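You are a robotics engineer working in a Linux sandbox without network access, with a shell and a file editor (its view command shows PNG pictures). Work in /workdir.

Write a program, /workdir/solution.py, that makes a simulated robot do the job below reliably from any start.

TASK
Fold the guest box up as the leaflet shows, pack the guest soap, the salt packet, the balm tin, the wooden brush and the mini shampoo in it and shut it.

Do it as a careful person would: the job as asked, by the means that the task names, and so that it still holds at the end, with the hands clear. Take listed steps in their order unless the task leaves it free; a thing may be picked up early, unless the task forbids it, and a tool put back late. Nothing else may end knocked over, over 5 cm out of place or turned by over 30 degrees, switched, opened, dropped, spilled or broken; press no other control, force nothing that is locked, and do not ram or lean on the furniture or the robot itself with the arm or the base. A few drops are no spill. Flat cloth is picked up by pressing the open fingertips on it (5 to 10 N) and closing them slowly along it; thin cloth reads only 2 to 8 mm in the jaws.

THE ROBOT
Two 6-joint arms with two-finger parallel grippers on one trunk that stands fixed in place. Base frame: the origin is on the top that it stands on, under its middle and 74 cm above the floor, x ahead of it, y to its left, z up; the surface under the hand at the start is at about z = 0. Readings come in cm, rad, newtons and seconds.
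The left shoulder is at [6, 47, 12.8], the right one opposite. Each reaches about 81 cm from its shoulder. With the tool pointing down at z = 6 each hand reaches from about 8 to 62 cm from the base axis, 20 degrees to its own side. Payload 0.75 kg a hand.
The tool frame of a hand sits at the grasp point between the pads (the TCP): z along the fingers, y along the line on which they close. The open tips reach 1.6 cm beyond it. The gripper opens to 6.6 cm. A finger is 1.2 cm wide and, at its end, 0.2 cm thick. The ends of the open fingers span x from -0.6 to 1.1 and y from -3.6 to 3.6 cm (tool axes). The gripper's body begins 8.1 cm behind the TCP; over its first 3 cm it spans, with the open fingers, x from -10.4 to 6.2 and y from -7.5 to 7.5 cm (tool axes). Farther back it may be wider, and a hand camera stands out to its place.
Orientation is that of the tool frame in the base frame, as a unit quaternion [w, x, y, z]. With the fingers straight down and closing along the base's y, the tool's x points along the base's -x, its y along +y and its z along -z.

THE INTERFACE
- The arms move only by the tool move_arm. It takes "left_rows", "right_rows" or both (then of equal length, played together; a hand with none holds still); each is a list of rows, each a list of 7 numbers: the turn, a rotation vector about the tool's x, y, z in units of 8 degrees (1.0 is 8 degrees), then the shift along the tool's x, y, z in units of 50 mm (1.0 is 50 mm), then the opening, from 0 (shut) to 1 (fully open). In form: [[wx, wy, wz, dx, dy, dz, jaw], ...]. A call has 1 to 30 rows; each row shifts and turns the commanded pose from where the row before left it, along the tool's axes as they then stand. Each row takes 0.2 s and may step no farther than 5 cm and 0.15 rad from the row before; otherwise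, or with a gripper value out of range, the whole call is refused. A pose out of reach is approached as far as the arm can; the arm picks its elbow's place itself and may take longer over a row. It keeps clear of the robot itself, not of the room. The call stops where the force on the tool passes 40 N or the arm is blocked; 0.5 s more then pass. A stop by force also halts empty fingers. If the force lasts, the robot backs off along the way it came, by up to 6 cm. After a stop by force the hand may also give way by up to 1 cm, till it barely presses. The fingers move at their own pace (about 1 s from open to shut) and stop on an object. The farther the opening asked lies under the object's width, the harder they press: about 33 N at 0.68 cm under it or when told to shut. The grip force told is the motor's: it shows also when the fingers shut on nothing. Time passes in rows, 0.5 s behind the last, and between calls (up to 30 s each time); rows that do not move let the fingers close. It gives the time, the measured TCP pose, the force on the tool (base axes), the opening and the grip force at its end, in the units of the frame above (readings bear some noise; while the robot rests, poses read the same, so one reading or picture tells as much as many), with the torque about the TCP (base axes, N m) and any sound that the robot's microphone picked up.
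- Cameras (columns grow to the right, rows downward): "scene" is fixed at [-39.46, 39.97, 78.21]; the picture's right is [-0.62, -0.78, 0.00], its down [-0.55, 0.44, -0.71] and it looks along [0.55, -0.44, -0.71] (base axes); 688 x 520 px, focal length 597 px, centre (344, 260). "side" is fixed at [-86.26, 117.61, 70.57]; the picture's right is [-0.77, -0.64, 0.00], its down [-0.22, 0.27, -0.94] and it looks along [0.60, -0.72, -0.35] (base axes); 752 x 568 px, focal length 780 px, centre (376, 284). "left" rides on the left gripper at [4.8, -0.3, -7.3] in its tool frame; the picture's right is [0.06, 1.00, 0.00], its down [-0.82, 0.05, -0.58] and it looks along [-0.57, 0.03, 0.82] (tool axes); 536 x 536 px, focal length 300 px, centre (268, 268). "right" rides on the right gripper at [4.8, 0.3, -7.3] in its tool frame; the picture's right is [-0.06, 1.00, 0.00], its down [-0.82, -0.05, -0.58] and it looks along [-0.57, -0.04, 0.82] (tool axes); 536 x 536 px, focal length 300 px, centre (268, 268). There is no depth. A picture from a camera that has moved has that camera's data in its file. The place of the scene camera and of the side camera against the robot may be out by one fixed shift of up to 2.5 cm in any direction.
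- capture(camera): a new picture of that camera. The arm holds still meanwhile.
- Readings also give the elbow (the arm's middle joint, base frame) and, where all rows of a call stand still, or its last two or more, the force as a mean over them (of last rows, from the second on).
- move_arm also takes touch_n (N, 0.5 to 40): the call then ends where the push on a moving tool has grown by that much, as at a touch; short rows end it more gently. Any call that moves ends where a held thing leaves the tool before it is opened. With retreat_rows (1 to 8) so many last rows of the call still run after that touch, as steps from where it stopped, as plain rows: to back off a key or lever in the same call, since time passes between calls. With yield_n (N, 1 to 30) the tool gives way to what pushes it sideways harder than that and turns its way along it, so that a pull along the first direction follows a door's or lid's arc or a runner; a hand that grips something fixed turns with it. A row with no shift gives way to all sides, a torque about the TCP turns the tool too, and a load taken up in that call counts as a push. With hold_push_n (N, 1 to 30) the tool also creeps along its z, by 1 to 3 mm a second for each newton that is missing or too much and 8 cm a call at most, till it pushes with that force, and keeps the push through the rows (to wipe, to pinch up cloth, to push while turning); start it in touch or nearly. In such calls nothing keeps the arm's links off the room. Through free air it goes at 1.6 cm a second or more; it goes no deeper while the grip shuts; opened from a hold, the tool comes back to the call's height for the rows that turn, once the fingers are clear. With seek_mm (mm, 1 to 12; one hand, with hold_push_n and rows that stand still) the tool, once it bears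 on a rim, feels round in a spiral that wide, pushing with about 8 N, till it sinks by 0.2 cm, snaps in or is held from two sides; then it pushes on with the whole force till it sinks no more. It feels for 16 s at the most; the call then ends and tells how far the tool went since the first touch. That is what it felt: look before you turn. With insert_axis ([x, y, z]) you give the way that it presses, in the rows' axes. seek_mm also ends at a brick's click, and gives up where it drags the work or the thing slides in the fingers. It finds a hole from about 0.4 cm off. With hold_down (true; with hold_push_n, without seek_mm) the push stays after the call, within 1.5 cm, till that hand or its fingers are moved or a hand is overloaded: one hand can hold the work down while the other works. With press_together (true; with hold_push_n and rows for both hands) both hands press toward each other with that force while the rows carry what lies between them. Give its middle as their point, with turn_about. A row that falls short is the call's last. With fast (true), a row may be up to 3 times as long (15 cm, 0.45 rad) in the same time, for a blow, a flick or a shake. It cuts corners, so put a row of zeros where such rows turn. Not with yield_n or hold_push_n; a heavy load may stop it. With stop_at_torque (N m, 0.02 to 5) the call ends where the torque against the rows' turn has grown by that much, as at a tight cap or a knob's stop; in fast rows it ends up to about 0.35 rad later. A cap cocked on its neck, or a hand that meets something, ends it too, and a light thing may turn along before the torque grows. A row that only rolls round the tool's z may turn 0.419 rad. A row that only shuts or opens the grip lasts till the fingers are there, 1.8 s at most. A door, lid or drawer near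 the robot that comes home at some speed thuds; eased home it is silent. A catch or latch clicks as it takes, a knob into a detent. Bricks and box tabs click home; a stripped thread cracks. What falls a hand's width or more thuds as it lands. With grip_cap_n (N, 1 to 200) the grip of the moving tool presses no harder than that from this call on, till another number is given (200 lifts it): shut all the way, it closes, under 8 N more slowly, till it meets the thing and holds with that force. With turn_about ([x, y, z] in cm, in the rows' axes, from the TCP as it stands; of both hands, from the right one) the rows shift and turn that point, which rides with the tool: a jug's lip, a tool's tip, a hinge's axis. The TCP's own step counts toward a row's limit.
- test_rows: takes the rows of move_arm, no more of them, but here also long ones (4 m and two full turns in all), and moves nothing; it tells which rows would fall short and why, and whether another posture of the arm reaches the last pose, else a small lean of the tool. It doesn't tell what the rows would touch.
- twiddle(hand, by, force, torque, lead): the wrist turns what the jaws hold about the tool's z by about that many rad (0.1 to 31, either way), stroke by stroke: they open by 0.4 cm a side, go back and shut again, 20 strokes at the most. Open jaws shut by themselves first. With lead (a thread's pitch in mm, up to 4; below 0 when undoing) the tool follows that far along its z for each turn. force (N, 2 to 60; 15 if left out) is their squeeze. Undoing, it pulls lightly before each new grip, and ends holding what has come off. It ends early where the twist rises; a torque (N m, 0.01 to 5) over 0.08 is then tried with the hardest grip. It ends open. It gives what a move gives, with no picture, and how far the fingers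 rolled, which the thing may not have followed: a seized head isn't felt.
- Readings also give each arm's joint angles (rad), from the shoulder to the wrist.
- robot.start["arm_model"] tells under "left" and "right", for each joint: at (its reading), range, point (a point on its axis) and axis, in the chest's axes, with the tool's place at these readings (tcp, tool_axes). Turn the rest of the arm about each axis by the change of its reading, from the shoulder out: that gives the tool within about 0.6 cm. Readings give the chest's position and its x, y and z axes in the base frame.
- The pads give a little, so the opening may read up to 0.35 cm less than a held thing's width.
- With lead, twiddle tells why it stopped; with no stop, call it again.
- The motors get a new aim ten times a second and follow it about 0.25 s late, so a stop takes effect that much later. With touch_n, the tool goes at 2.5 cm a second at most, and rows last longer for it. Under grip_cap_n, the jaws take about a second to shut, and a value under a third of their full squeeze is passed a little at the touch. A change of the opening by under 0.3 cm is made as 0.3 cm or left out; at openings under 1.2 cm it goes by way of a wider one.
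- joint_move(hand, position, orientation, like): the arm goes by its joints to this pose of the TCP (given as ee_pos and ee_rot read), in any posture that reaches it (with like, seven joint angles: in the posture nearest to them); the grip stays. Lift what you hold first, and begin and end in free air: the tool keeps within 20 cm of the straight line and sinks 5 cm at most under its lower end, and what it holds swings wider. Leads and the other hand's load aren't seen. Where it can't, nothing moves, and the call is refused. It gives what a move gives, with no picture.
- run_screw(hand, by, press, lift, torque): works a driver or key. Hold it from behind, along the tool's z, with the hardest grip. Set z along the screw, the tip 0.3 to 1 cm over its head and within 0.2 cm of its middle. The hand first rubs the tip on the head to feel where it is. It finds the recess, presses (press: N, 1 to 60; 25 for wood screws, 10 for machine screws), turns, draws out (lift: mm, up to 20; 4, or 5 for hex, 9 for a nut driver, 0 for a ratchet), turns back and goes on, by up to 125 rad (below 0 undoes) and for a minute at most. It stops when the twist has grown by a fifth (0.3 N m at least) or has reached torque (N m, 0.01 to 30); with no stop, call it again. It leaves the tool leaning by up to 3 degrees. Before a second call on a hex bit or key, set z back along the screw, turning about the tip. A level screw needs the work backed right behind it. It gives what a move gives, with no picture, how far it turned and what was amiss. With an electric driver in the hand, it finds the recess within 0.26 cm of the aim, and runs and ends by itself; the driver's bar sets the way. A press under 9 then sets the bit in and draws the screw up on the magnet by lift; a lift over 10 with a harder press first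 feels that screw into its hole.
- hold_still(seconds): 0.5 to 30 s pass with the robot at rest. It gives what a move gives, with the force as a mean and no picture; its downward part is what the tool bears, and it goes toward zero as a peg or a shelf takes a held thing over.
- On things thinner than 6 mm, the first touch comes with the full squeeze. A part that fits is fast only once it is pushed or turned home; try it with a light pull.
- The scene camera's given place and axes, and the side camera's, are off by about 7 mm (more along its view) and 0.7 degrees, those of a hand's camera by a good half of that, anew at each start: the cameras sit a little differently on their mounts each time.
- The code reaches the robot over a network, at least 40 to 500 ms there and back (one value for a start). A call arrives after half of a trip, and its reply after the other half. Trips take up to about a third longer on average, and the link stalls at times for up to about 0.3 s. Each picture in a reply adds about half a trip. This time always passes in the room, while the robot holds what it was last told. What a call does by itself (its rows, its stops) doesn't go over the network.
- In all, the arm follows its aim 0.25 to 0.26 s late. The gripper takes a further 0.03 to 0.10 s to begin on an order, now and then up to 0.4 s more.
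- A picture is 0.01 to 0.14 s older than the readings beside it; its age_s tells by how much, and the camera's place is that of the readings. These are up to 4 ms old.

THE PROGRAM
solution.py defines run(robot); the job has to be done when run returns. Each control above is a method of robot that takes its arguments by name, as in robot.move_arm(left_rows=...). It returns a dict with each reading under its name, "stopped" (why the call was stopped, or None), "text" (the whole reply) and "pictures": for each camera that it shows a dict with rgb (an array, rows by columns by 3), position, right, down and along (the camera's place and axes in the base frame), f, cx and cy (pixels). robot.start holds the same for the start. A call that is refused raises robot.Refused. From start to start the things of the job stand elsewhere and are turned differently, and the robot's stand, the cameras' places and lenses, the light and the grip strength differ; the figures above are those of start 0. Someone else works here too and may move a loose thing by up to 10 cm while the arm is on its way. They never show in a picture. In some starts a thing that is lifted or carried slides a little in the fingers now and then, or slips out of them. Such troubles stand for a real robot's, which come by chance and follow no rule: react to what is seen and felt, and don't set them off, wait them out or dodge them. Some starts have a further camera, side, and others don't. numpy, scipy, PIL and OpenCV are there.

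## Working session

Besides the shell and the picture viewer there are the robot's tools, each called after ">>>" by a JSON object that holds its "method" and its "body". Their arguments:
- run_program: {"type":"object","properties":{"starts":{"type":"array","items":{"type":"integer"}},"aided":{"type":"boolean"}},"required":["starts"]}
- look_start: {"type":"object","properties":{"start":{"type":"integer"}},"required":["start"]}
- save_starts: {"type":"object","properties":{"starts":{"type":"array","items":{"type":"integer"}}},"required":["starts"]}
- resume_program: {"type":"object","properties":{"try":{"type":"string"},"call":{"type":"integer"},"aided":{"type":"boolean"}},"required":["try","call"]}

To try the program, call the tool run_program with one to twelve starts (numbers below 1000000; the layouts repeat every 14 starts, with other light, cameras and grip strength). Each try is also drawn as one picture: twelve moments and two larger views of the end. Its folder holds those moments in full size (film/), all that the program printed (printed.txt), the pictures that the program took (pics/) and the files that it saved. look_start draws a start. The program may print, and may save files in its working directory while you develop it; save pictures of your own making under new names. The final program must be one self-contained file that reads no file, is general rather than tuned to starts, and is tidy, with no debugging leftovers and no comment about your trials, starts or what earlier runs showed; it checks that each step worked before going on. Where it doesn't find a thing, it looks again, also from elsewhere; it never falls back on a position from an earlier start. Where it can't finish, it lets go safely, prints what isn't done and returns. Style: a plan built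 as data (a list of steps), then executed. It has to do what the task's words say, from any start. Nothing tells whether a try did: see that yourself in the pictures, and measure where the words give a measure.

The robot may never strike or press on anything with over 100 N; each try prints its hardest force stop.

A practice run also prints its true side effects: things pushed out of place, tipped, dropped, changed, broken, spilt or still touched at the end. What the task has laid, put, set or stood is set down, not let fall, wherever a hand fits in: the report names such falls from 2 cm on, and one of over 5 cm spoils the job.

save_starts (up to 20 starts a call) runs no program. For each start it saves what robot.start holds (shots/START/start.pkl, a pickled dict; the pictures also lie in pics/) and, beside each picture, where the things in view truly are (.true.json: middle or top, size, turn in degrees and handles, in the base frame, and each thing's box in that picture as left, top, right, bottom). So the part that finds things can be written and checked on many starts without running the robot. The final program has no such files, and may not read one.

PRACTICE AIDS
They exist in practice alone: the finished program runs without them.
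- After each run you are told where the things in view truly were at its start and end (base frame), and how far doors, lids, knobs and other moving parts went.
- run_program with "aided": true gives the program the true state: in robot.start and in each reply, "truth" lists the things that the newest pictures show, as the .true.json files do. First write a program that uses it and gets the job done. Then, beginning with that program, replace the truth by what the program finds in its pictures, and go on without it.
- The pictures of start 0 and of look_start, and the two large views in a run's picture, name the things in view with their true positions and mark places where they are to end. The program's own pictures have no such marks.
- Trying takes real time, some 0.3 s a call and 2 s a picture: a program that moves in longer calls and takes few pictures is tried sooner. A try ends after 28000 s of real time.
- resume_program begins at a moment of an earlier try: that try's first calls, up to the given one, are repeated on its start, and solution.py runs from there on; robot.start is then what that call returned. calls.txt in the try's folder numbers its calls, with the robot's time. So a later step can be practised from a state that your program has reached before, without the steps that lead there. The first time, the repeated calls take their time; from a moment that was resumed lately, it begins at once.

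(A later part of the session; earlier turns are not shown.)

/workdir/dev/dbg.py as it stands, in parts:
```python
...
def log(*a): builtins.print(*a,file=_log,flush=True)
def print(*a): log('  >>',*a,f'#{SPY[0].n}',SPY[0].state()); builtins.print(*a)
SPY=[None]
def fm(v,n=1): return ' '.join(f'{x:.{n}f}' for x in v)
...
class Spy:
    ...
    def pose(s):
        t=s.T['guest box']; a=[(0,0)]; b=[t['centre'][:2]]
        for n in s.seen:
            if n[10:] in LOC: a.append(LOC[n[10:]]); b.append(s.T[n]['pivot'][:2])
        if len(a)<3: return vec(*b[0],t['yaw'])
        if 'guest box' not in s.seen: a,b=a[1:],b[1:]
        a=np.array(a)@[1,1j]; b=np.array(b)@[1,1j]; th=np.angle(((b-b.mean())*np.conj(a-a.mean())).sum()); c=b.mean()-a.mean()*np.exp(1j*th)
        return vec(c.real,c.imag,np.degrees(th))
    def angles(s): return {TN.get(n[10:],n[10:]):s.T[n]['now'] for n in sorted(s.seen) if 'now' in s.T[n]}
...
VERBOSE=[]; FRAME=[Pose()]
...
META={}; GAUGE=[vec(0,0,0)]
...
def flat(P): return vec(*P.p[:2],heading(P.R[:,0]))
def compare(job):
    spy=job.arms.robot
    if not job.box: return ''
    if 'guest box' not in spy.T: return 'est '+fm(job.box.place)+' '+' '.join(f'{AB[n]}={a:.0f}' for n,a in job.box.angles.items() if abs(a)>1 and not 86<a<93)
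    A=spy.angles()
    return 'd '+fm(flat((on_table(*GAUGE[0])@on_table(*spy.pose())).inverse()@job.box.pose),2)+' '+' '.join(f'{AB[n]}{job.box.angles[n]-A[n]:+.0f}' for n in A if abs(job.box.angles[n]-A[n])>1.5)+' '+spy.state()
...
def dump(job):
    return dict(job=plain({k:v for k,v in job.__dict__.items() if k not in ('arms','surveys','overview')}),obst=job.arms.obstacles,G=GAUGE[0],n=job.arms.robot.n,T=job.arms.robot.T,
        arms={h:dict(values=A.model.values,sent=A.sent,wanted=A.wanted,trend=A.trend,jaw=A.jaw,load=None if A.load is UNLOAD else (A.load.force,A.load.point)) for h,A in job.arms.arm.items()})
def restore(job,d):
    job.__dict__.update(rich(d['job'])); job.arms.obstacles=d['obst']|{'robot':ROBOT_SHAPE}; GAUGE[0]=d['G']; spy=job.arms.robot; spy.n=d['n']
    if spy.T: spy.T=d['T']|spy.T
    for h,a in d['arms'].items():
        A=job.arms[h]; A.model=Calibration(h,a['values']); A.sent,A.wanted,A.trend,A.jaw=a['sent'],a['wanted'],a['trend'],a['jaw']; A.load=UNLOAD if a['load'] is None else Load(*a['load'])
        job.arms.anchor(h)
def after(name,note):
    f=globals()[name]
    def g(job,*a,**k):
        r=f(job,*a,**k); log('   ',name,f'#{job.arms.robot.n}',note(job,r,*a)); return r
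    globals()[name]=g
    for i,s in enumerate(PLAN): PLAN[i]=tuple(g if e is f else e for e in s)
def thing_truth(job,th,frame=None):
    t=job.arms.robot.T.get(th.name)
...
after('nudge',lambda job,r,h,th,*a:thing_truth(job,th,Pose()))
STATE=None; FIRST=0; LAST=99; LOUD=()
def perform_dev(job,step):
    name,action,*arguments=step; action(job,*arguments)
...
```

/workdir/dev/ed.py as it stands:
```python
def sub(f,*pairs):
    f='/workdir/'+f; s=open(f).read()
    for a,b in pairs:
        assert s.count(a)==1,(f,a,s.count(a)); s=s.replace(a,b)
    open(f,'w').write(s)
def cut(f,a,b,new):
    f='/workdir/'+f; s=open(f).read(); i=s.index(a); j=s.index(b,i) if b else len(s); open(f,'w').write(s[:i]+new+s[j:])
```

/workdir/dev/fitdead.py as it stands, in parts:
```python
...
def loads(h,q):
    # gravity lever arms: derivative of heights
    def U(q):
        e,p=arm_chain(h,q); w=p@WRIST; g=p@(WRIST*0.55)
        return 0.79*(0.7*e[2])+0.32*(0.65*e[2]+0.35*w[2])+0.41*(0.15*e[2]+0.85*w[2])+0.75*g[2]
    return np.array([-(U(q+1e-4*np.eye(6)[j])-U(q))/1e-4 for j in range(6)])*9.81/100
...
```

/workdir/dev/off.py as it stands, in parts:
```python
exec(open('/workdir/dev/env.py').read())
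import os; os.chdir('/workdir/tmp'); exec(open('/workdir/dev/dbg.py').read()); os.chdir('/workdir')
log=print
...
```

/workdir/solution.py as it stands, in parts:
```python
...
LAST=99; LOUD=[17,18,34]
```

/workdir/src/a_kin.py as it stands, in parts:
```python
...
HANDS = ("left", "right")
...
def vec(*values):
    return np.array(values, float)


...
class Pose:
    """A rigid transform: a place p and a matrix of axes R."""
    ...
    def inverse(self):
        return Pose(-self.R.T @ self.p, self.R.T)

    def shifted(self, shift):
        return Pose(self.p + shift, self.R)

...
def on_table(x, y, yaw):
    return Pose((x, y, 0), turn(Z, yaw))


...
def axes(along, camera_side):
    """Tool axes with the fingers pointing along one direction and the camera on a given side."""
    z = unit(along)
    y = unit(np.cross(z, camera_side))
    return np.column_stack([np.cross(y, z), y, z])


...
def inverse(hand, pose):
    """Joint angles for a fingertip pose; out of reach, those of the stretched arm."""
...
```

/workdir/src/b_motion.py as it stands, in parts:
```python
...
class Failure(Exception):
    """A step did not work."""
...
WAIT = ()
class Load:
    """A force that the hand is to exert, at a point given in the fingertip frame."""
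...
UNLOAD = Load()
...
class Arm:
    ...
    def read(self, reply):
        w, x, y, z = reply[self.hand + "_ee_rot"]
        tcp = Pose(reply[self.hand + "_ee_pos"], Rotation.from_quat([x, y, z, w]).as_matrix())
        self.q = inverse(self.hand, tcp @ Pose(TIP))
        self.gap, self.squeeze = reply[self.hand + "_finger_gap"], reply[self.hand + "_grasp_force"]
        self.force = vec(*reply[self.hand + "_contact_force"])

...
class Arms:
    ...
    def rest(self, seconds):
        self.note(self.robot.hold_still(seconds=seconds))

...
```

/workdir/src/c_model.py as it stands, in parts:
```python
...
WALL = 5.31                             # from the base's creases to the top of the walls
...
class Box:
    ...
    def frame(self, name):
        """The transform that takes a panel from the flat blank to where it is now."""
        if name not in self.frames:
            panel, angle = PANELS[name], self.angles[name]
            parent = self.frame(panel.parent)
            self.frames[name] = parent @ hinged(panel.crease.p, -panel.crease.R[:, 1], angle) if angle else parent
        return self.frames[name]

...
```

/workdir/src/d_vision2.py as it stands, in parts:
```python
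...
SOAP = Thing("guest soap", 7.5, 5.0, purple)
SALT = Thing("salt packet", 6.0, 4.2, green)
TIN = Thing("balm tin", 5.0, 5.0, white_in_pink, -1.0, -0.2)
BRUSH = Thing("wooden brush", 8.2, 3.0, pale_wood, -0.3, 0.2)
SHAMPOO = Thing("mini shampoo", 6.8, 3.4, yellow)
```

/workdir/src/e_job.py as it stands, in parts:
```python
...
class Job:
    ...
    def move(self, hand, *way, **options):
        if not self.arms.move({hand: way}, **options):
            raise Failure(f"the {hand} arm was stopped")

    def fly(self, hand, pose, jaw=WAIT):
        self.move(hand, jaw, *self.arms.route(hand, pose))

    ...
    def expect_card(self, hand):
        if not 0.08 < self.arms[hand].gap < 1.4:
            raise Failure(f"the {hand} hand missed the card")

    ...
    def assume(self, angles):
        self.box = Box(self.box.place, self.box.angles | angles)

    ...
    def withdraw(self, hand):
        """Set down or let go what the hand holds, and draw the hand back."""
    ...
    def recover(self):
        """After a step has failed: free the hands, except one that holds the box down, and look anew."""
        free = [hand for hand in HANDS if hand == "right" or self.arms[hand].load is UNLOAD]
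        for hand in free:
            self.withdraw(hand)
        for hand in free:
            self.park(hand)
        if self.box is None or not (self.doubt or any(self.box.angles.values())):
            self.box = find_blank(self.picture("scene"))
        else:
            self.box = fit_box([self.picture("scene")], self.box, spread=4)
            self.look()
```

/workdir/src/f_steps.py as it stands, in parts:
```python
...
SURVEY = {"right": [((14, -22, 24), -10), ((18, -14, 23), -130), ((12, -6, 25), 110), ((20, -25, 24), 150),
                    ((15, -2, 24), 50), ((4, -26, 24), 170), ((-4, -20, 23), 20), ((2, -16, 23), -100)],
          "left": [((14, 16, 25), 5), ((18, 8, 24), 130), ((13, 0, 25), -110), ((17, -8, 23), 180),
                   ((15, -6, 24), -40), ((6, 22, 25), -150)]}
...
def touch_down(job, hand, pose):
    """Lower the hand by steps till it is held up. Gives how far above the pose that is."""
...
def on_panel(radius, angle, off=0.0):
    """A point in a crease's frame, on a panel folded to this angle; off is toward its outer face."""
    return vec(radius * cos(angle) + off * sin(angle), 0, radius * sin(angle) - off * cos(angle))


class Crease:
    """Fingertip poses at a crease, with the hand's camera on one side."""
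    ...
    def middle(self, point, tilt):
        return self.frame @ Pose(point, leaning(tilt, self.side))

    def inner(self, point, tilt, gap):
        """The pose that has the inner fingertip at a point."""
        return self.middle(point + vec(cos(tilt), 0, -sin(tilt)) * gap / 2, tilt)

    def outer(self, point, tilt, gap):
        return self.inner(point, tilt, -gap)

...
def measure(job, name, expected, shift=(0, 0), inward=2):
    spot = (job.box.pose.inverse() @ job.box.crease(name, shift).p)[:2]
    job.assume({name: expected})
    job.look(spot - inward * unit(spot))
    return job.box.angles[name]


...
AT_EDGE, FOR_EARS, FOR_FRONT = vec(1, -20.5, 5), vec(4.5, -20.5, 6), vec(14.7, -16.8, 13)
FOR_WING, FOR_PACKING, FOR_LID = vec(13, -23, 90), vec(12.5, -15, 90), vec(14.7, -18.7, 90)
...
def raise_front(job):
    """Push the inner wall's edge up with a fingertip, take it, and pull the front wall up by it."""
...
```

```bash
cd /workdir && ls runs | tail -8; for s in 1 3 5 7 9; do echo == $s; sed -n '/^13 /,$p' runs/100_start$s/log.txt | cut -c1-200 | head -16; done; ls runs/100_start5 | head -5; ls runs/100_start5/film
```

```text
098_start2
099_start2
100_start1
100_start12
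100_start3
100_start5
100_start7
100_start9
== 1
13 #150 491s fold the right front ear i: d 0.01 -0.04 -0.20 RFE+2 | 4.2 -19.9 7.2 RFE=89
14 #152 499s let go of the blank: d 0.00 -0.07 0.05 RFE+2 | 4.2 -19.9 6.9 
15 #158 515s tow the box out: d 0.05 -0.09 0.09 RFE+2 | 13.6 -16.7 13.6 
16 #165 531s hold the base down: d -0.24 -0.10 -0.20 RFE+2 RS-4 | 13.9 -16.6 13.9 RS=92
  #166 r at 20.4 -34.8 9.5 err -0.1 0.1 0.0 F 2 2 -0 gap 3.97 0 | 13.9 -16.6 13.9 
  #167 r at 20.4 -34.9 1.4 err -0.1 0.1 0.2 F 1 -1 2 gap 3.97 0 | 13.9 -16.6 13.9 
  #168 r at 20.4 -34.9 1.0 err -0.1 0.1 0.2 F 1 -1 2 gap 3.97 0 | 13.9 -16.6 13.9 
  #169 r at 20.3 -34.9 0.8 err -0.1 0.1 0.2 F -0 1 1 gap 3.97 0 | 13.9 -16.6 13.9 RBE=90
  #170 r at 20.4 -34.9 0.6 err -0.1 0.1 0.2 F 0 -0 2 gap 3.97 0 | 13.9 -16.6 13.9 
  #171 r at 20.4 -34.9 0.4 err -0.1 0.1 0.2 F -1 -2 10 gap 3.97 0 | 13.9 -16.6 13.9 
  #172 r at 20.2 -33.9 0.5 err -0.1 0.2 0.2 F 2 -12 -0 gap 4.18 6 | 13.9 -16.6 13.8 
  #173 r at 19.9 -33.3 3.1 err -0.1 -0.5 -0.0 F 7 -20 7 gap 4.29 10 | 13.8 -16.4 13.6 IW=14 WT=12
   !! #174 ['stopped in row 3 (right hand): the force on the tool passed its limit at 43 N (the readings are from after the stop); the commanded pose is now the measured one']
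  #174 r at 19.8 -32.7 3.6 err 0.0 0.0 0.0 F 1 1 -0 gap 4.93 0 | 13.8 -15.9 13.6 IW=2 WT=0
  >> raise the front wall: the right arm was stopped #174 | 13.8 -15.9 13.6 
  #176 r at 20.3 -34.8 13.1 err 0.0 -0.2 -0.1 F 0 0 -3 gap 5.89 0 | 13.8 -15.9 13.5 
== 3
13 #150 474s fold the right front ear i: d -0.07 0.03 0.08  | 2.2 -19.7 6.6 RFE=88
14 #152 482s let go of the blank: d -0.07 -0.05 -0.13  | 2.2 -19.6 6.8 
15 #158 497s tow the box out: d -0.05 -0.05 0.39  | 15.0 -16.3 13.9 
16 #166 514s hold the base down: d -0.38 -0.07 0.53 RS-6 | 15.3 -16.2 13.7 RS=92
  #167 r at 20.3 -35.1 9.5 err -0.1 -0.2 -0.0 F -0 0 1 gap 3.99 0 | 15.3 -16.2 13.7 
  #168 r at 20.3 -35.2 1.1 err -0.1 -0.2 -0.1 F 1 0 3 gap 3.99 0 | 15.3 -16.2 13.7 
  #169 r at 20.4 -35.1 0.8 err -0.0 -0.2 -0.0 F 1 -0 2 gap 3.99 0 | 15.3 -16.2 13.7 
  #170 r at 20.4 -35.2 0.5 err 0.1 -0.2 -0.1 F 0 -1 2 gap 3.99 0 | 15.3 -16.2 13.6 
  #171 r at 20.5 -35.1 0.4 err 0.1 -0.2 -0.0 F -0 0 1 gap 3.99 0 | 15.3 -16.2 13.6 
  #172 r at 20.5 -35.1 0.3 err 0.1 -0.2 0.1 F -1 -1 11 gap 3.97 0 | 15.3 -16.2 13.6 
  #173 r at 20.2 -34.0 0.5 err 0.0 0.1 0.3 F -1 -3 -1 gap 4.03 1 | 15.3 -16.2 13.5 
  #174 r at 19.7 -32.5 3.2 err -0.2 0.3 0.2 F 3 1 -2 gap 3.99 0 | 15.3 -16.1 13.6 
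  #175 r at 19.4 -31.3 4.0 err -0.0 -0.3 -0.1 F 1 2 0 gap 3.99 0 | 15.3 -16.1 13.6 
  #176 r at 19.8 -32.8 5.0 err 0.0 -0.3 -0.1 F 1 -1 -2 gap 0.0 26 | 15.3 -16.1 13.6 
  >> raise the front wall: the right hand missed the card #176 | 15.3 -16.1 13.6 
  #178 r at 20.5 -35.1 14.3 err 0.1 -0.1 -0.2 F 1 0 -2 gap 1.49 0 | 15.3 -16.1 13.5 
== 5
13 #159 455s fold the right front ear i: d 0.07 0.08 -0.15 LFE+2 | 1.8 -20.2 4.6 RFE=88
14 #161 462s let go of the blank: d 0.06 0.07 -0.03 LFE+2 LS-2 | 1.8 -20.2 4.4 
15 #167 476s tow the box out: d 0.02 0.06 0.38 LFE+2 LS-2 | 13.9 -17.5 13.2 
16 #173 490s hold the base down: d -0.37 0.16 -0.21 LFE+2 RS-5 | 14.3 -17.5 13.8 RS=92
  #174 r at 20.8 -35.0 9.6 err 0.1 0.2 0.1 F 2 1 1 gap 4.01 0 | 14.3 -17.5 13.8 
  #175 r at 20.8 -35.1 1.3 err 0.1 0.1 0.1 F 0 -0 1 gap 4.01 0 | 14.3 -17.5 13.8 
  #176 r at 20.8 -35.1 0.9 err 0.1 0.1 0.1 F 0 -1 2 gap 4.01 0 | 14.3 -17.5 13.8 
  #177 r at 20.8 -35.1 0.7 err 0.1 0.1 0.1 F -1 1 2 gap 4.01 0 | 14.3 -17.5 14.0 
  #178 r at 20.8 -35.1 0.5 err 0.2 0.1 0.1 F -1 1 2 gap 4.01 0 | 14.3 -17.5 14.0 
  #179 r at 20.8 -35.1 0.3 err 0.2 0.1 0.1 F -0 -1 6 gap 4.01 0 | 14.3 -17.5 14.0 
  #180 r at 20.7 -34.2 0.3 err 0.2 0.1 0.1 F 1 -11 0 gap 4.24 5 | 14.3 -17.5 14.0 
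  #181 r at 20.3 -33.2 3.1 err 0.2 -0.2 0.0 F 7 -11 3 gap 4.28 6 | 14.3 -17.4 13.7 IW=21 WT=16
  #182 r at 20.1 -32.7 3.6 err 0.5 -1.5 -0.4 F 12 -24 4 gap 4.6 13 | 14.3 -17.4 13.6 IW=27 WT=14
  #183 r at 19.8 -32.7 5.0 err -0.2 0.1 -0.1 F -1 4 -6 gap 0.32 22 | 14.7 -17.1 16.1 FW=20 IW=22 WT=12
  #184 r at 18.0 -25.8 9.3 err -0.2 -0.1 -0.0 F -3 -6 -3 gap 0.23 22 | 14.9 -17.1 16.5 tilt 1 FW=78 IW=16 WT=9
  #186 r at 19.5 -30.3 11.9 err 0.1 -0.0 -0.0 F 0 1 -2 gap 3.0 0 | 14.9 -17.1 16.7 FW=42 IW=10 WT=3
== 7
13 #164 524s fold the right front ear i: d 0.03 -0.02 -0.56  | 3.9 -20.0 6.7 RFE=89
14 #166 532s let go of the blank: d 0.04 -0.03 -0.49  | 3.9 -20.0 6.6 
15 #172 548s tow the box out: d -0.02 -0.14 0.20  | 15.1 -17.0 12.9 
16 #179 564s hold the base down: d -0.21 -0.16 0.50 RBE-2 RS-2 | 15.3 -17.0 12.6 RS=92
  #180 r at 20.5 -35.2 9.4 err -0.0 -0.1 -0.0 F 0 -0 2 gap 3.98 0 | 15.3 -17.0 12.7 
  #181 r at 20.7 -35.2 1.1 err 0.2 -0.1 -0.1 F 0 -0 2 gap 3.98 0 | 15.3 -17.0 12.7 
  #182 r at 20.7 -35.1 0.7 err 0.2 -0.0 -0.1 F 1 1 2 gap 3.98 0 | 15.3 -17.0 12.7 
  #183 r at 20.7 -35.1 0.4 err 0.2 -0.0 -0.2 F 1 -0 2 gap 3.98 0 | 15.3 -17.0 12.7 
  #184 r at 20.7 -35.1 0.3 err 0.1 -0.0 -0.1 F 0 -2 13 gap 3.98 0 | 15.3 -17.0 12.7 
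  #185 r at 20.4 -34.1 0.4 err 0.1 0.1 0.1 F -2 -10 6 gap 4.08 3 | 15.3 -17.0 12.7 
  #186 r at 20.1 -33.1 3.0 err 0.1 -0.2 -0.1 F 4 -8 2 gap 4.15 5 | 15.3 -16.9 12.6 IW=18 WT=17
  #187 r at 19.7 -31.4 3.9 err 0.1 -0.3 -0.2 F 2 -2 1 gap 4.03 1 | 15.3 -16.9 12.6 FW=15 IW=14 WT=14
  #188 r at 19.8 -32.4 5.0 err -0.2 0.2 -0.1 F -2 8 -6 gap 0.26 34 | 15.3 -16.9 12.7 tilt 1 BW=1 FW=18 IW=20 WT=16
  #189 r at 18.3 -25.6 9.3 err 0.1 -0.0 -0.1 F -1 -4 -3 gap 0.19 33 | 15.3 -16.9 12.7 tilt 1 FW=78 IW=13 WT=11
  #191 r at 19.5 -30.2 11.9 err 0.2 0.0 -0.1 F 0 -0 -2 gap 2.99 0 | 15.4 -16.9 12.7 FW=43 IW=7 WT=5
17 #191 589s raise the front wall: d -0.29 -0.22 0.35 FW-43 IW-7 RS-2 WT-5 | 15.4 -16.9 12.7 
== 9
13 #183 521s fold the right front ear i: d 0.04 -0.11 -0.43  | 1.7 -20.2 4.6 RFE=89
14 #185 529s let go of the blank: d 0.04 -0.09 -0.53  | 1.7 -20.2 4.7 
15 #191 544s tow the box out: d -0.04 -0.14 0.34  | 14.3 -16.8 13.2 
16 #198 559s hold the base down: d -0.27 -0.15 0.60 RFE+2 RS-5 | 14.5 -16.7 12.9 RS=92
  #199 r at 20.2 -34.7 9.4 err -0.1 0.2 -0.1 F -0 1 1 gap 3.99 0 | 14.5 -16.7 13.1 
  #200 r at 20.1 -34.8 1.3 err -0.1 0.2 0.1 F 0 0 2 gap 3.99 0 | 14.5 -16.7 13.1 
  #201 r at 20.2 -34.7 0.8 err -0.0 0.2 0.0 F -0 0 2 gap 3.99 0 | 14.5 -16.7 13.1 
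  #202 r at 20.3 -34.7 0.7 err -0.0 0.2 0.1 F 0 -1 2 gap 3.99 0 | 14.5 -16.7 12.9 
  #203 r at 20.2 -34.7 0.5 err -0.1 0.2 0.1 F 0 0 3 gap 3.99 0 | 14.5 -16.7 12.9 
  #204 r at 20.2 -34.7 0.3 err -0.0 0.2 0.1 F -0 -0 6 gap 3.99 0 | 14.5 -16.7 12.9 
  #205 r at 20.2 -34.7 0.3 err -0.0 0.2 0.3 F -7 -7 27 gap 3.99 0 | 14.5 -16.7 12.9 
  #206 r at 20.2 -33.9 0.3 err 0.1 0.2 0.1 F 1 -12 1 gap 4.26 6 | 14.5 -16.6 12.9 
  #207 r at 19.9 -33.2 2.8 err 0.1 -0.4 -0.2 F 6 -21 6 gap 4.48 10 | 14.4 -16.5 12.4 IW=14 WT=12
   !! #208 ['stopped in row 3 (right hand): the force on the tool passed its limit at 44 N (the readings are from after the stop); the commanded pose is now the measured one']
  #208 r at 20.0 -32.7 3.4 err 0.0 0.0 0.0 F -0 -1 0 gap 4.71 0 | 14.3 -15.8 13.4 IW=3 RBE=92 WT=0
  >> raise the front wall: the right arm was stopped #208 | 14.3 -15.8 13.4 
c005_scene.png
c007_right.png
c009_right.png
c011_right.png
c013_right.png
00_0s.png
01_40s.png
02_85s.png
03_131s.png
04_202s.png
05_263s.png
06_361s.png
07_455s.png
08_550s.png
09_584s.png
10_632s.png
11_653s.png
```

```bash
cd /workdir && ls old old/src3; grep -n "def raise_front" -A48 old/src3/f_steps.py | cut -c1-170
```

```text
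old:
dbg1.py
src1
src3

old/src3:
a_kin.py
b_motion.py
c_model.py
d_vision.py
e_job.py
f_steps.py
g_plan.py
306:def raise_front(job):
307-    """Push the inner wall's edge up with a fingertip, take it, and pull the front wall up by it."""
308-    crease, reach = Crease(job.box.crease("front"), -1), 11.1
309-    FRAME[0] = crease.frame
310-
311-    def tip(x, z, tilt=10):
312-        return crease.outer(vec(x, 0, z), tilt, 4.0)
313-
314-    def pinch(front, bent, tilt=30, radius=3.4):
315-        point = on_panel(WALL, front) + on_panel(0.67, front + bent / 2) + on_panel(radius, front + bent)
316-        return crease.middle(point, min(tilt, 90 - front - bent))
317-
318-    job.fly("right", tip(reach + 0.8, 9), 4.0)
319-    job.move("right", tip(reach + 0.8, 1), tip(reach + 0.8, -0.4), WAIT, tip(reach + 0.4, -0.4), tip(reach - 0.1, -0.4),
320-             Load(crease.frame.R @ (-11 * X)), WAIT)
321-    job.move("right", tip(reach - 0.2, 1.0), tip(reach - 0.7, 2.1), tip(reach - 1.5, 2.4, 15))
322-    job.move("right", (tip(8.6, 2.6, 22), UNLOAD), tip(7.6, 3.0, 30))
323-    job.move("right", (pinch(10, 46), 2.0), WAIT, (pinch(18, 40), 0.0), WAIT, WAIT)
324-    job.expect_card("right")
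325-    job.move("right", *(pinch(front, 32 - (front - 30) / 6) for front in range(30, 81, 5)))
326-    job.arms.rest(4)
327-    job.move("right", *(pinch(front, 22) for front in range(75, 54, -5)), 3.0, WAIT, WAIT, pinch(55, 22, radius=7))
328-
329-
330-def roll_over(job):
331-    """Push the inner wall over the ears and down, then squeeze it against the front wall."""
332-    crease = Crease(job.box.crease("front"), -1)
333-
334-    def tip(x, z, tilt=25, gap=2.6):
335-        return crease.inner(vec(x, 0, z), tilt, gap), gap
336-
337-    job.move("right", 2.6, tip(7.5, 12), tip(7.5, 6))
338-    job.move("right", tip(4, 6.5), tip(1, 7.1), tip(-0.6, 7.1), tip(-1.3, 6.8), pace=1.5)
339-    job.move("right", tip(-1.8, 6.2), tip(-2.1, 5.5, 25, 2.9), tip(-2.3, 4.8, 25, 3.2), tip(-2.5, 4.1, 20, 3.2),
340-             tip(-2.7, 3.2, 10, 3.2), tip(-2.8, 2.2, 0, 3.2), tip(-2.9, 0.9, 0, 3.2), WAIT, pace=1.0)
341-    job.move("right", tip(-2.3, 1.1, 0, 2.5), WAIT, tip(-1.8, 1.2, 0, 2.0), WAIT, tip(-1.3, 1.3, 0, 1.4), WAIT,
342-             tip(-0.33, 1.3, 0, 0.0), WAIT, WAIT, WAIT)
343-    job.move("right", tip(-0.33, 0.8, 0, 0.0), WAIT, WAIT)
344-    job.move("right", 5.0, WAIT, WAIT, WAIT, crease.middle((-0.33, 0, 9), 0))
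345-
346-
347-def lock_front(job):
348-    """Press on the front wall's top till its tabs click into the base."""
349-    top = job.box.pose @ Pose((0, -8.7, 5.75), axes(-Z, Y))
350-    job.fly("right", top.shifted(3 * Z), 3.0)
351-    job.move("right", top.shifted(0.6 * Z), top.shifted(-0.2 * Z), WAIT, Load(-10 * Z), WAIT, Load(-20 * Z), WAIT, Load(-28 * Z), WAIT)
352-    job.arms.rest(4)
353-    job.move("right", UNLOAD, top.shifted(8 * Z))
354-    job.assume(dict.fromkeys(("front", "rim", "inner", "left wall", "right wall", "left front ear", "right front ear"), 90))
```

```bash
cd /workdir && for s in 5 7; do echo == $s; sed -n '/^17 /,$p' runs/100_start$s/log.txt | cut -c1-200 | head -15; done; grep -l "click" runs/*/log.txt | tail -12
```

```text
== 5
17 #186 515s raise the front wall: d -1.10 -0.06 -3.09 FW-42 IW-10 LFE+2 RS-5 WT-3 | 14.9 -17.1 16.7 
  #187 r at 19.6 -34.2 5.7 err 0.0 -0.1 0.1 F -0 0 1 gap 2.6 0 | 14.9 -17.1 16.7 
  #188 r at 17.7 -25.7 6.5 err 0.2 -0.1 0.1 F -2 -9 5 gap 2.51 0 | 14.9 -17.1 16.8 FW=90 IW=22 LFE=90 RFE=90 WT=19
  #189 r at 17.3 -24.2 1.2 err 0.1 0.3 0.2 F 1 0 5 gap 3.14 2 | 14.9 -17.0 16.8 IW=86 LS=88 WT=68
  #190 r at 17.3 -25.3 1.3 err -0.0 0.1 -0.1 F 2 9 -1 gap 0.86 22 | 14.9 -17.1 16.5 IW=114 WT=66
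  #191 r at 17.3 -25.3 1.3 err -0.0 0.1 0.3 F -5 -5 26 gap 0.86 22 | 14.9 -17.1 16.5 
  #192 r at 17.5 -25.4 9.0 err 0.1 0.0 -0.1 F -0 0 -2 gap 5.0 0 | 14.9 -17.1 16.6 FW=51 IW=62 LFE=88 WT=36
18 #192 528s roll the inner wall over: d -1.08 -0.07 -2.95 FW-51 IW-62 LFE+2 RS-5 WT-36 | 14.9 -17.1 16.6 
19 #194 535s let go of the base: d -1.09 -0.07 -2.91 FW-51 IW-62 LFE+2 LS-2 WT-36 | 14.9 -17.1 16.5 RFE=88 RS=86
  >> lock the front wall: the front wall does not stay up #201 | 14.9 -17.2 16.2 FW=45
  >> lock the front wall: the front wall does not stay up #219 | 14.8 -17.2 16.5 FW=43
  >> lock the front wall: the front wall does not stay up #237 | 14.8 -17.2 16.2 
  >> lock the front wall: the front wall does not stay up #255 | 14.7 -17.7 15.6 FW=40 LS=86
FAIL 20 lock the front wall #255 gave up | 14.7 -17.7 15.6 
== 7
17 #191 589s raise the front wall: d -0.29 -0.22 0.35 FW-43 IW-7 RS-2 WT-5 | 15.4 -16.9 12.7 
  #192 r at 19.7 -34.1 5.6 err 0.2 -0.1 -0.0 F 0 -0 1 gap 2.58 0 | 15.4 -16.9 12.8 
  #193 r at 17.7 -25.7 6.3 err 0.3 -0.2 -0.1 F 0 -12 4 gap 2.48 0 | 15.4 -16.9 12.8 FW=90 IW=16 LFE=90 RFE=90 WT=26
  #194 r at 17.3 -24.0 1.1 err 0.1 0.3 0.0 F 1 2 2 gap 3.3 1 | 15.4 -16.9 12.8 IW=85 WT=67
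   !! #195 ['stopped in row 4 (right hand): the held thing left the tool; the commanded pose is now the measured one']
  #197 r at 17.3 -25.4 1.4 err -0.1 -0.1 -0.0 F 1 3 0 gap 0.87 14 | 15.3 -17.1 12.3 tilt 1 IW=114 RBE=87 WT=65
  #198 r at 17.3 -25.4 1.0 err -0.1 -0.1 0.1 F -1 -2 9 gap 0.85 14 | 15.3 -17.1 12.5 BW=0
  #199 r at 17.6 -25.3 9.0 err 0.2 -0.0 -0.2 F 0 1 -1 gap 5.03 0 | 15.4 -16.3 12.7 FW=52 IW=64 RBE=89 RFE=89 RS=89 WT=36
18 #199 606s roll the inner wall over: d -0.47 -0.84 0.35 FW-52 IW-64 WT-36 | 15.4 -16.3 12.7 
19 #201 613s let go of the base: d -0.46 -0.83 0.28 FW-52 IW-64 WT-36 | 15.4 -16.3 12.8 LFE=88
  >> lock the front wall: the front wall does not stay up #208 | 15.4 -16.3 12.8 FW=46
  >> lock the front wall: the front wall does not stay up #227 | 15.4 -16.3 12.6 FW=41
  >> lock the front wall: the front wall does not stay up #245 | 15.3 -16.3 12.7 FW=42 RFE=87
  >> lock the front wall: the front wall does not stay up #263 | 15.3 -16.3 12.6 
FAIL 20 lock the front wall #263 gave up | 15.3 -16.3 12.6 
runs/057_start0/log.txt
runs/087_start2/log.txt
runs/088_start2/log.txt
```

```bash
cd /workdir && python3 -c "
import json
t=json.load(open('shots/0/pics/000_scene.true.json'))
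t=t if isinstance(t,list) else t.get('things',t)
for e in t:
    if 'guest box' in e['name'] and any(k in e['name'] for k in ('inner','top','front')): print(e)
"
```

```text
{'name': 'guest box right front ear', 'centre': [18.0, -30.6, 0.2], 'handles': [[17.3, -32.8, 0.2]], 'moves': 'turns', 'axis': [-0.99, 0.1, 0.0], 'pivot': [18.3, -27.6, 0.2], 'now': -0.0, 'shut_open': [90.0, 0.0], 'box': [431, 202, 450, 218]}
{'name': 'guest box front wall', 'centre': [5.7, -29.4, 0.2], 'moves': 'turns', 'axis': [-0.99, 0.1, 0.0], 'pivot': [6.0, -26.7, 0.2], 'now': -0.0, 'shut_open': [90.0, 0.0], 'box': [463, 219, 544, 288]}
```

```bash
cd /workdir && for s in 057_start0 087_start2 ; do echo == $s; grep -B14 -A3 -m1 click runs/$s/log.txt | cut -c1-190; done; grep -h "IW=11\|IW=10[0-9]\|IW=9[0-9]" runs/0[45678]*/log.txt | cut -c1-190 | tail -12
```

```text
== 057_start0
#3 cap scene | 13.4 -14.4 15 FW=90 IW=103 LBE=89 LFE=90 LS=90 RBE=89 RFE=90 WT=76
#4 498s l at 15.1 12.0 14.0 err 0.1 -0.0 -0.0 F -0 -4 -0 gap 0.0 26 | 13.4 -14.4 15 FW=90 IW=103 LFE=90 LS=90 RFE=90 RS=90 WT=76
[ 1.22 -0.17  2.3  -0.09  1.01  2.46]
   !! ['heard: click, click']
#5 504s r at 0.0 -8.6 5.6 err 0.0 0.1 0.2 F -1 -1 12 gap 3.06 1 | 13.4 -14.4 15 FW=90 IW=98 LFE=90 LS=90 RFE=90 RS=90 WT=81
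#6 505s r at -0.0 -8.7 5.6 err -0.0 -0.0 -0.0 F 3 1 6 gap 3.0 0 | 13.4 -14.4 15 FW=90 IW=98 LFE=90 LS=90 RFE=90 RS=90 WT=82
#7 506s r at -0.0 -8.8 5.6 err -0.0 -0.1 -0.0 F 2 1 14 gap 3.0 0 | 13.4 -14.4 14 FW=90 IW=97 LFE=90 LS=90 RFE=90 RS=90 WT=82
== 087_start2
  #193 r at 6.0 -0.2 3.9 err 0.1 -0.2 -0.1 F 3 -1 -1 gap 4.06 1 | 14.6 -17.0 13.3 FW=15 IW=17 WT=14
  #194 r at 7.1 -0.4 4.9 err -0.2 -0.4 0.0 F -8 1 -9 gap 0.22 30 | 14.6 -17.0 13.0 FW=23 IW=19
  #195 r at -0.5 -0.1 9.5 err 0.9 -0.1 0.3 F 33 -10 6 gap 0.2 30 | 14.6 -17.0 13.5 tilt 2 BW=2 FW=83 IW=14 WT=10
  #197 r at 5.0 -0.1 11.6 err 0.1 -0.1 -0.2 F -1 -0 -3 gap 2.99 0 | 14.7 -16.9 13.8 BW=0 FW=44 IW=7 WT=5
18 #197 622s raise the front wall: d -0.18 0.05 -0.23 FW-44 IW-7 WT-5 | 14.7 -16.9 13.8 
  #198 r at 8.7 -0.1 5.5 err 0.0 -0.1 0.1 F -1 -0 2 gap 2.59 0 | 14.7 -16.9 13.8 
  #199 r at 0.2 0.1 6.3 err 0.4 0.1 0.1 F 11 -5 4 gap 2.48 0 | 14.7 -16.9 13.8 FW=91 IW=17 LFE=100 RFE=100 WT=21
  #200 r at -1.4 0.1 0.9 err -0.1 0.1 0.0 F 2 0 7 gap 3.09 4 | 14.7 -16.9 13.8 FW=89 IW=57 LFE=90 LS=90 RFE=90 WT=97
  #201 r at -0.3 0.0 1.2 err -0.0 0.0 -0.1 F -7 5 -5 gap 0.82 26 | 14.7 -16.9 13.6 FW=90 IW=110 WT=70
  #202 r at -0.4 0.0 1.0 err -0.0 0.0 0.2 F 5 -7 24 gap 0.83 27 | 14.7 -16.9 13.6 IW=104 WT=76
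  #203 r at -0.4 0.1 8.7 err -0.1 0.1 -0.3 F -0 -0 -2 gap 4.98 0 | 14.7 -16.9 13.6 IW=102
19 #203 637s roll the inner wall over: d -0.15 0.05 -0.07 FW-90 IW-102 LS-2 WT-77 | 14.7 -16.9 13.6 
20 #205 644s let go of the base: d -0.15 0.02 0.07 FW-90 IW-102 LS-2 WT-77 | 14.7 -16.9 13.5 RS=89
  #206 r at -0.5 0.0 8.6 err -0.1 0.0 -0.0 F -1 2 1 gap 2.98 0 | 14.7 -16.9 13.5 
   !! #207 ['heard: click, click']
  #207 r at -0.5 0.1 5.4 err -0.1 0.1 0.0 F -4 3 24 gap 2.95 0 | 14.7 -16.9 13.5 tilt 1 IW=90 WT=89
  #209 r at -0.7 -0.1 13.4 err -0.2 -0.1 -0.2 F -0 0 -2 gap 2.98 0 | 14.6 -17.0 13.5 IW=87 WT=92
21 #209 657s lock the front wall: d -0.08 0.08 0.04 FW-90 IW-87 LS-2 WT-92 | 14.6 -17.0 13.5 
#19 888s r at -0.9 -5.7 6.9 err 0.1 0.0 -0.1 F 3 -1 0 gap 6.54 0 | 15.1 -18.7 90 BW=90 FW=90 IW=93 LBE=90 LLW=93 L=81 LF=96 RBE=90 WT=86
#20 889s l at 0.5 12.3 4.1 err 0.0 0.0 0.0 F 6 -1 0 gap 0.0 23 | 15.1 -18.7 90 BW=90 FW=90 IW=93 LBE=90 LLW=93 L=81 LF=96 RBE=90 WT=86
#3 cap scene | 15.1 -18.7 90 BW=90 FW=90 IW=93 LBE=90 LLW=93 L=82 LF=95 RBE=90 WT=86
#4 896s r at -1.0 -5.6 6.5 err -0.0 0.0 0.1 F 2 -0 1 gap 6.55 0 | 15.2 -18.7 90 BW=90 FW=90 IW=93 LBE=90 LLW=93 L=85 LF=94 RBE=90 WT=86
#5 897s r at -1.0 -5.5 5.8 err 0.0 0.0 0.3 F 1 -1 3 gap 6.55 0 | 15.2 -18.7 90 BW=90 FW=90 IW=93 LBE=90 LLW=93 L=89 LF=91 RBE=90 WT=86
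#6 898s r at -1.0 -5.6 5.5 err 0.0 0.0 0.2 F 2 -2 2 gap 6.54 0 | 15.2 -18.7 90 BW=90 FW=90 IW=93 LBE=90 LLW=93 L=91 LF=89 RBE=90 WT=86
  #201 r at -0.3 0.0 1.2 err -0.0 0.0 -0.1 F -7 5 -5 gap 0.82 26 | 14.7 -16.9 13.6 FW=90 IW=110 WT=70
  #202 r at -0.4 0.0 1.0 err -0.0 0.0 0.2 F 5 -7 24 gap 0.83 27 | 14.7 -16.9 13.6 IW=104 WT=76
  #203 r at -0.4 0.1 8.7 err -0.1 0.1 -0.3 F -0 -0 -2 gap 4.98 0 | 14.7 -16.9 13.6 IW=102
  #207 r at -0.5 0.1 5.4 err -0.1 0.1 0.0 F -4 3 24 gap 2.95 0 | 14.7 -16.9 13.5 tilt 1 IW=90 WT=89
25 #246 766s tow the box to the left: d 0.02 0.08 0.16  | 12.6 -15.0 90.9 FW=90 IW=90 LBE=90 LFE=90 LS=89 RBE=90 RFE=90 RS=89 WT=89
  #279 l at 3.0 -8.8 2.8 err 0.0 -0.0 -0.4 F 0 -1 7 gap 0.85 30 | 14.5 -18.2 89.7 IW=92
```

```bash
cd /workdir && cp -r src old/src4 && cat > src/g_plan.py <<'EOF'
# ---------------------------------------------------------------- the plan

# A step is a name and its actions. After a failure the step begins anew; an action whose work is done does nothing.
PLAN = [
    ("find the blank",
     [(clear_view,), (calibrate, {"right": SURVEY["right"][:5]})]),
    ("slide the blank to the table's edge",
     [(drag_blank,), (calibrate, {"right": SURVEY["right"][5:], "left": SURVEY["left"]})]),
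    ("fold up the left wall",
     [(fold_rear_walls,)]),
    ("stand both side walls up",
     [(tow_by_side, FOR_EARS), (start_fold, "right wall"),
      (square_up, crease_to, "right wall", 85.5, 157), (square_up, crease_to, "left wall", 85.5, 157)]),
    ("fold the ears in",
     [(hold_flap,), (square_up, roll_ear, "right back ear", 87, 156), (square_up, roll_ear, "left back ear", 87, 156),
      (square_up, roll_ear, "left front ear", 84, 150), (square_up, roll_ear, "right front ear", 84, 150), (let_go,)]),
    ("roll the front wall over the ears and lock it",
     [(tow_by_side, FOR_FRONT), (hold_base,), (raise_front,), (roll_over,), (let_go,), (lock_front,)]),
    ("fold the lid's right wing",
     [(tow_by_front, FOR_WING), (start_fold, "right wing", 120, (0, 5)), (square_up, crease_to, "right wing", 88, 159, (0, -2))]),
    ("fold the lid's left wing and its flap",
     [(tow_by_front, FOR_PACKING), (start_fold, "left wing", 120, (0, 5)), (square_up, crease_to, "left wing", 88, 159, (0, -2)),
      (start_fold, "flap", 135, (-4, 0))]),
    ("pack the guest soap", [(pack, SOAP, (-4.0, -3.1))]),
    ("pack the salt packet", [(pack, SALT, (4.0, -3.8))]),
    ("pack the balm tin", [(pack, TIN, (-5.5, 2.6))]),
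    ("pack the wooden brush", [(pack, BRUSH, (1.1, 5.8))]),
    ("pack the mini shampoo", [(pack, SHAMPOO, (2.8, 1.3))]),
    ("shut the lid", [(tow_by_front, FOR_LID), (shut_lid,)]),
]
ATTEMPTS = 5


def perform(job, name, actions):
    """Do a step; if it fails, recover and try it again. Returns whether it got done."""
    for attempt in range(ATTEMPTS):
        try:
            if attempt:
                job.recover()
            for action, *arguments in actions:
                action(job, *arguments)
            return True
        except (Failure, job.arms.robot.Refused) as problem:
            print(f"{name}: {problem}")
    return False


def run(robot):
    job = Job(robot)
    for index, step in enumerate(PLAN):
        if not perform(job, *step):
            print("Not done:", "; ".join(name for name, _ in PLAN[index:]))
            for hand in HANDS:
                with suppress(Failure, robot.Refused):
                    job.withdraw(hand)
            return
EOF
python3 - <<'EOF'
exec(open('/workdir/dev/ed.py').read())
sub('src/e_job.py',('''        """After a step has failed: free the hands, except one that holds the box down, and look anew."""
        free = [hand for hand in HANDS if hand == "right" or self.arms[hand].load is UNLOAD]
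        for hand in free:
            self.withdraw(hand)
        for hand in free:
''','''        """After a step has failed: free the hands and look anew."""
        for hand in HANDS[::-1]:
            self.withdraw(hand)
        for hand in HANDS:
'''))
cut('src/f_steps.py','def raise_front','',r'''def raise_front(job):
    """Push the inner wall's edge up with a fingertip, take it, and pull the front wall up by it."""
    crease = Crease(job.box.crease("front", (1.5, 0)), -1)

    def edge(reach, bent=0, z=0):
        return crease.outer(vec(WALL, 0, z) + on_panel(5.79 + reach, bent), min(27, 10 + 0.4 * bent), 4.0)

    def pinch(front, bent, radius=3.4):
        point = on_panel(WALL, front) + on_panel(0.67, front + bent / 2) + on_panel(radius, front + bent)
        return crease.middle(point, min(27, 90 - front - bent))

    if job.box.angles["front"] > 33:
        return
    job.doubt["front"] = 0, 60
    job.fly("right", edge(0.8, z=9), 4.0)
    table = touch_down(job, "right", edge(0.8))
    job.move("right", edge(0.4, z=table - 0.15), edge(0, z=table - 0.25), edge(-0.4, z=table - 0.25), WAIT)
    job.move("right", *(edge(-0.45, bent, table - 0.1) for bent in range(0, 25, 8)))
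    job.move("right", *(edge(-0.45, bent, table - 0.1) for bent in range(32, 49, 8)))
    job.move("right", edge(-2, 52))
    job.move("right", (pinch(10, 46), 2.0), WAIT, (pinch(18, 40), 0.0), WAIT, WAIT)
    job.expect_card("right")
    job.move("right", *(pinch(front, 32 - (front - 30) / 6) for front in range(30, 81, 5)))
    job.arms.rest(4)
    job.move("right", *(pinch(front, 22) for front in range(75, 54, -5)), 3.0, WAIT, WAIT, pinch(55, 22, radius=7))
    job.assume({"rim": 5, "inner": 7})
    if measure(job, "front", 43, inward=-4) < 33:
        raise Failure("the front wall does not come up")


def roll_over(job):
    """Push the inner wall over the ears and down, then stroke it down against the front wall."""
    crease = Crease(job.box.crease("front", (0.7, 0)), -1)

    def tip(x, z, tilt=25, gap=2.6):
        return crease.inner(vec(x, 0, z), tilt, gap), gap

    if job.box.angles["front"] > 84:
        return
    job.doubt |= {"front": (30, 95), "inner": (0, 115)}
    if job.box.angles["rim"] + job.box.angles["inner"] < 50:
        job.fly("right", *tip(7.5, 13))
        job.move("right", tip(7.5, 6))
        job.move("right", tip(4, 6.5), tip(1, 7.1), tip(-0.6, 7.1), tip(-1.3, 6.8), tip(-1.8, 6.2), pace=1.5)
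    else:
        way = [crease.outer(on_panel(4.5, angle, 0.4), 30, 2.9) for angle in range(40, 91, 10)]
        job.fly("right", way[0].shifted(crease.frame.R @ vec(2, 0, 8)), 2.9)
        job.move("right", way[0].shifted(crease.frame.R @ vec(2, 0, 0.5)), *way, pace=1.5)
    job.assume({"rim": 36})
    job.move("right", tip(-2.1, 5.5, 25, 2.9), tip(-2.3, 4.8, 25, 3.2), tip(-2.5, 4.1, 20, 3.2),
             tip(-2.7, 3.2, 10, 3.2), tip(-2.7, 2.4, 0, 3.2), WAIT, pace=1.0)
    job.move("right", tip(-2.2, 2.3, 0, 2.5), WAIT, tip(-1.7, 2.3, 0, 2.0), WAIT, tip(-1.2, 2.3, 0, 1.4), WAIT)
    job.move("right", tip(-0.33, 2.3, 0, 0.0), WAIT, WAIT, WAIT, grip_cap_n=10)
    job.move("right", tip(-0.33, 1.6, 0, 0.0), pace=0.2)
    job.move("right", tip(-0.33, 0.8, 0, 0.0), pace=0.2)
    job.move("right", 5.0, WAIT, WAIT, WAIT, crease.middle((-0.33, 0, 9), 0), grip_cap_n=200)
    job.assume({"inner": 100})
    if measure(job, "front", 90, inward=-4) < 84:
        raise Failure("the inner wall does not catch")


def lock_front(job):
    """Press on the front wall's top till its tabs click into the base."""
    top = job.box.pose @ Pose((0, -8.7, 5.75), axes(-Z, Y))
    job.fly("right", top.shifted(3 * Z), 3.0)
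    job.move("right", top.shifted(0.6 * Z), top.shifted(-0.2 * Z), WAIT, Load(-10 * Z), WAIT, Load(-20 * Z), WAIT, Load(-28 * Z), WAIT)
    job.arms.rest(4)
    job.move("right", UNLOAD, top.shifted(8 * Z))
    job.assume(dict.fromkeys(("front", "rim", "inner", "left wall", "right wall", "left front ear", "right front ear"), 90))
    job.doubt["front"] = 40, 95
    if measure(job, "front", 90) < 84:
        raise Failure("the front wall does not stay up")
    job.assume({"front": 90})


''')
sub('dev/dbg.py',("    for i,s in enumerate(PLAN): PLAN[i]=tuple(g if e is f else e for e in s)\n","    for _,acts in PLAN: acts[:]=[tuple(g if e is f else e for e in s) for s in acts]\n"))
cut('dev/dbg.py','def perform_dev','',r'''class Enough(Exception): pass
after('square_up',lambda job,r,*a:'') if 0 else 0
_recover=Job.recover
def _rec(job): _recover(job); log('   recovered',f'#{job.arms.robot.n}',compare(job))
Job.recover=_rec
_run=run; _init=Job.__init__
def _init2(job,robot):
    _init(job,robot); JOB.append(job)
    if STATE: restore(job,pickle.loads(zlib.decompress(base64.b64decode(STATE))))
Job.__init__=_init2; JOB=[]; FRAMES={}
def run(robot):
    spy=SPY[0]=Spy(robot); S={}; begun=[]
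    def wrapped(k,action):
        def act(job,*a):
            if k<FIRST and not begun: return
            begun.append(k); S[k+100*(begun.count(k)-1)]=pickle.dumps(dump(job)); VERBOSE[:]=[1]*(k in LOUD); n=spy.n
            if k>LAST: raise Enough
            FRAME[0]=job.box.crease(FRAMES[k]) if k in FRAMES else job.box.pose if k in LOUD else Pose()
            action(job,*a)
            if action is calibrate and 'guest box' in spy.T: GAUGE[0]=flat(job.box.pose@on_table(*spy.pose()).inverse()); log('  gauge',fm(GAUGE[0],2),[len(m[0]) for v,m in job.surveys[-1][1]])
            if spy.n>n: log(f"{k} #{spy.n} {action.__name__[:10]}",*[getattr(e,'name',e) for e in a if isinstance(e,(str,Thing))],compare(job))
        return act
    k=0
    for _,acts in PLAN:
        for i,(f,*a) in enumerate(acts): acts[i]=(wrapped(k,f),*a); k+=1
    try: _run(spy); S[99]=pickle.dumps(dump(JOB[0])); log('END',round(JOB[0].arms.reply['time']))
    except Enough: pass
    except Exception: log(traceback.format_exc())
    pickle.dump(S,open('states.pkl','wb')); pickle.dump(META,open('meta.pkl','wb'))
''')
sub('dev/dbg.py',("after('square_up',lambda job,r,*a:'') if 0 else 0\n",""))
EOF
echo "FRAMES.update({17:'front',18:'front',20:'front'}); ATTEMPTS=2" > tmp/x.py; dev/mk 100_start9 17 --last 20 --loud 17,18,20 -x < tmp/x.py
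```

```text
resume 100_start9 call 198
```

```bash
cd /workdir && sed -n '1,3p;198,200p' runs/100_start9/calls.txt | cut -c1-150
```

```text
1 2.0 s joint_move
2 5.1 s move_arm
3 6.0 s joint_move
198 559.4 s move_arm
199 562.7 s move_arm
200 564.4 s move_arm
```

```bash
cd /workdir && cat > dev/mk <<'EOF'
#!/usr/bin/env python3
"""mk [run:step[:first] ...] [--last N] [--loud a,b] [-x file]"""
import sys,glob,pickle,base64,zlib,argparse,py_compile
p=argparse.ArgumentParser(); p.add_argument('runs',nargs='*'); p.add_argument('--last',type=int,default=99); p.add_argument('--loud',default=''); p.add_argument('-x')
a=p.parse_args()
s=''.join(open(f).read() for f in sorted(glob.glob('/workdir/src/*.py')))+open('/workdir/dev/dbg.py').read()+f'LAST={a.last}; LOUD=[{a.loud}]\n'
for r in a.runs:
    run,step,*first=r.split(':'); step=int(step)
    b=pickle.load(open(f'/workdir/runs/{run}/states.pkl','rb'))[step]; n=pickle.loads(b)['n']
    t=[float(l.split()[1]) for l in open(f'/workdir/runs/{run}/calls.txt') if l.split()[0]==str(n)]
    s+=f'STATES.append(({t[0]},{int(first[0]) if first else step%100},{base64.b64encode(zlib.compress(b))!r}))\n'; print('resume',run,'call',n,t)
if a.x: s+=open(a.x).read()
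open('/workdir/solution.py','w').write(s); py_compile.compile('/workdir/solution.py',doraise=True)
EOF
python3 - <<'EOF'
exec(open('/workdir/dev/ed.py').read())
sub('dev/dbg.py',("STATE=None; FIRST=0","STATES=[]; STATE=None; FIRST=0"),
("    spy=SPY[0]=Spy(robot); S={}; begun=[]\n","    global FIRST,STATE\n    if STATES: _,FIRST,STATE=min(STATES,key=lambda e:abs(e[0]-robot.start['time']))\n    spy=SPY[0]=Spy(robot); S={}; begun=[]\n"))
EOF
dev/mk 100_start9:17 100_start3:17 --last 20 --loud 17,18,20 -x tmp/x.py
```

```text
resume 100_start9 call 198 [559.4]
resume 100_start3 call 166 [514.1]
```

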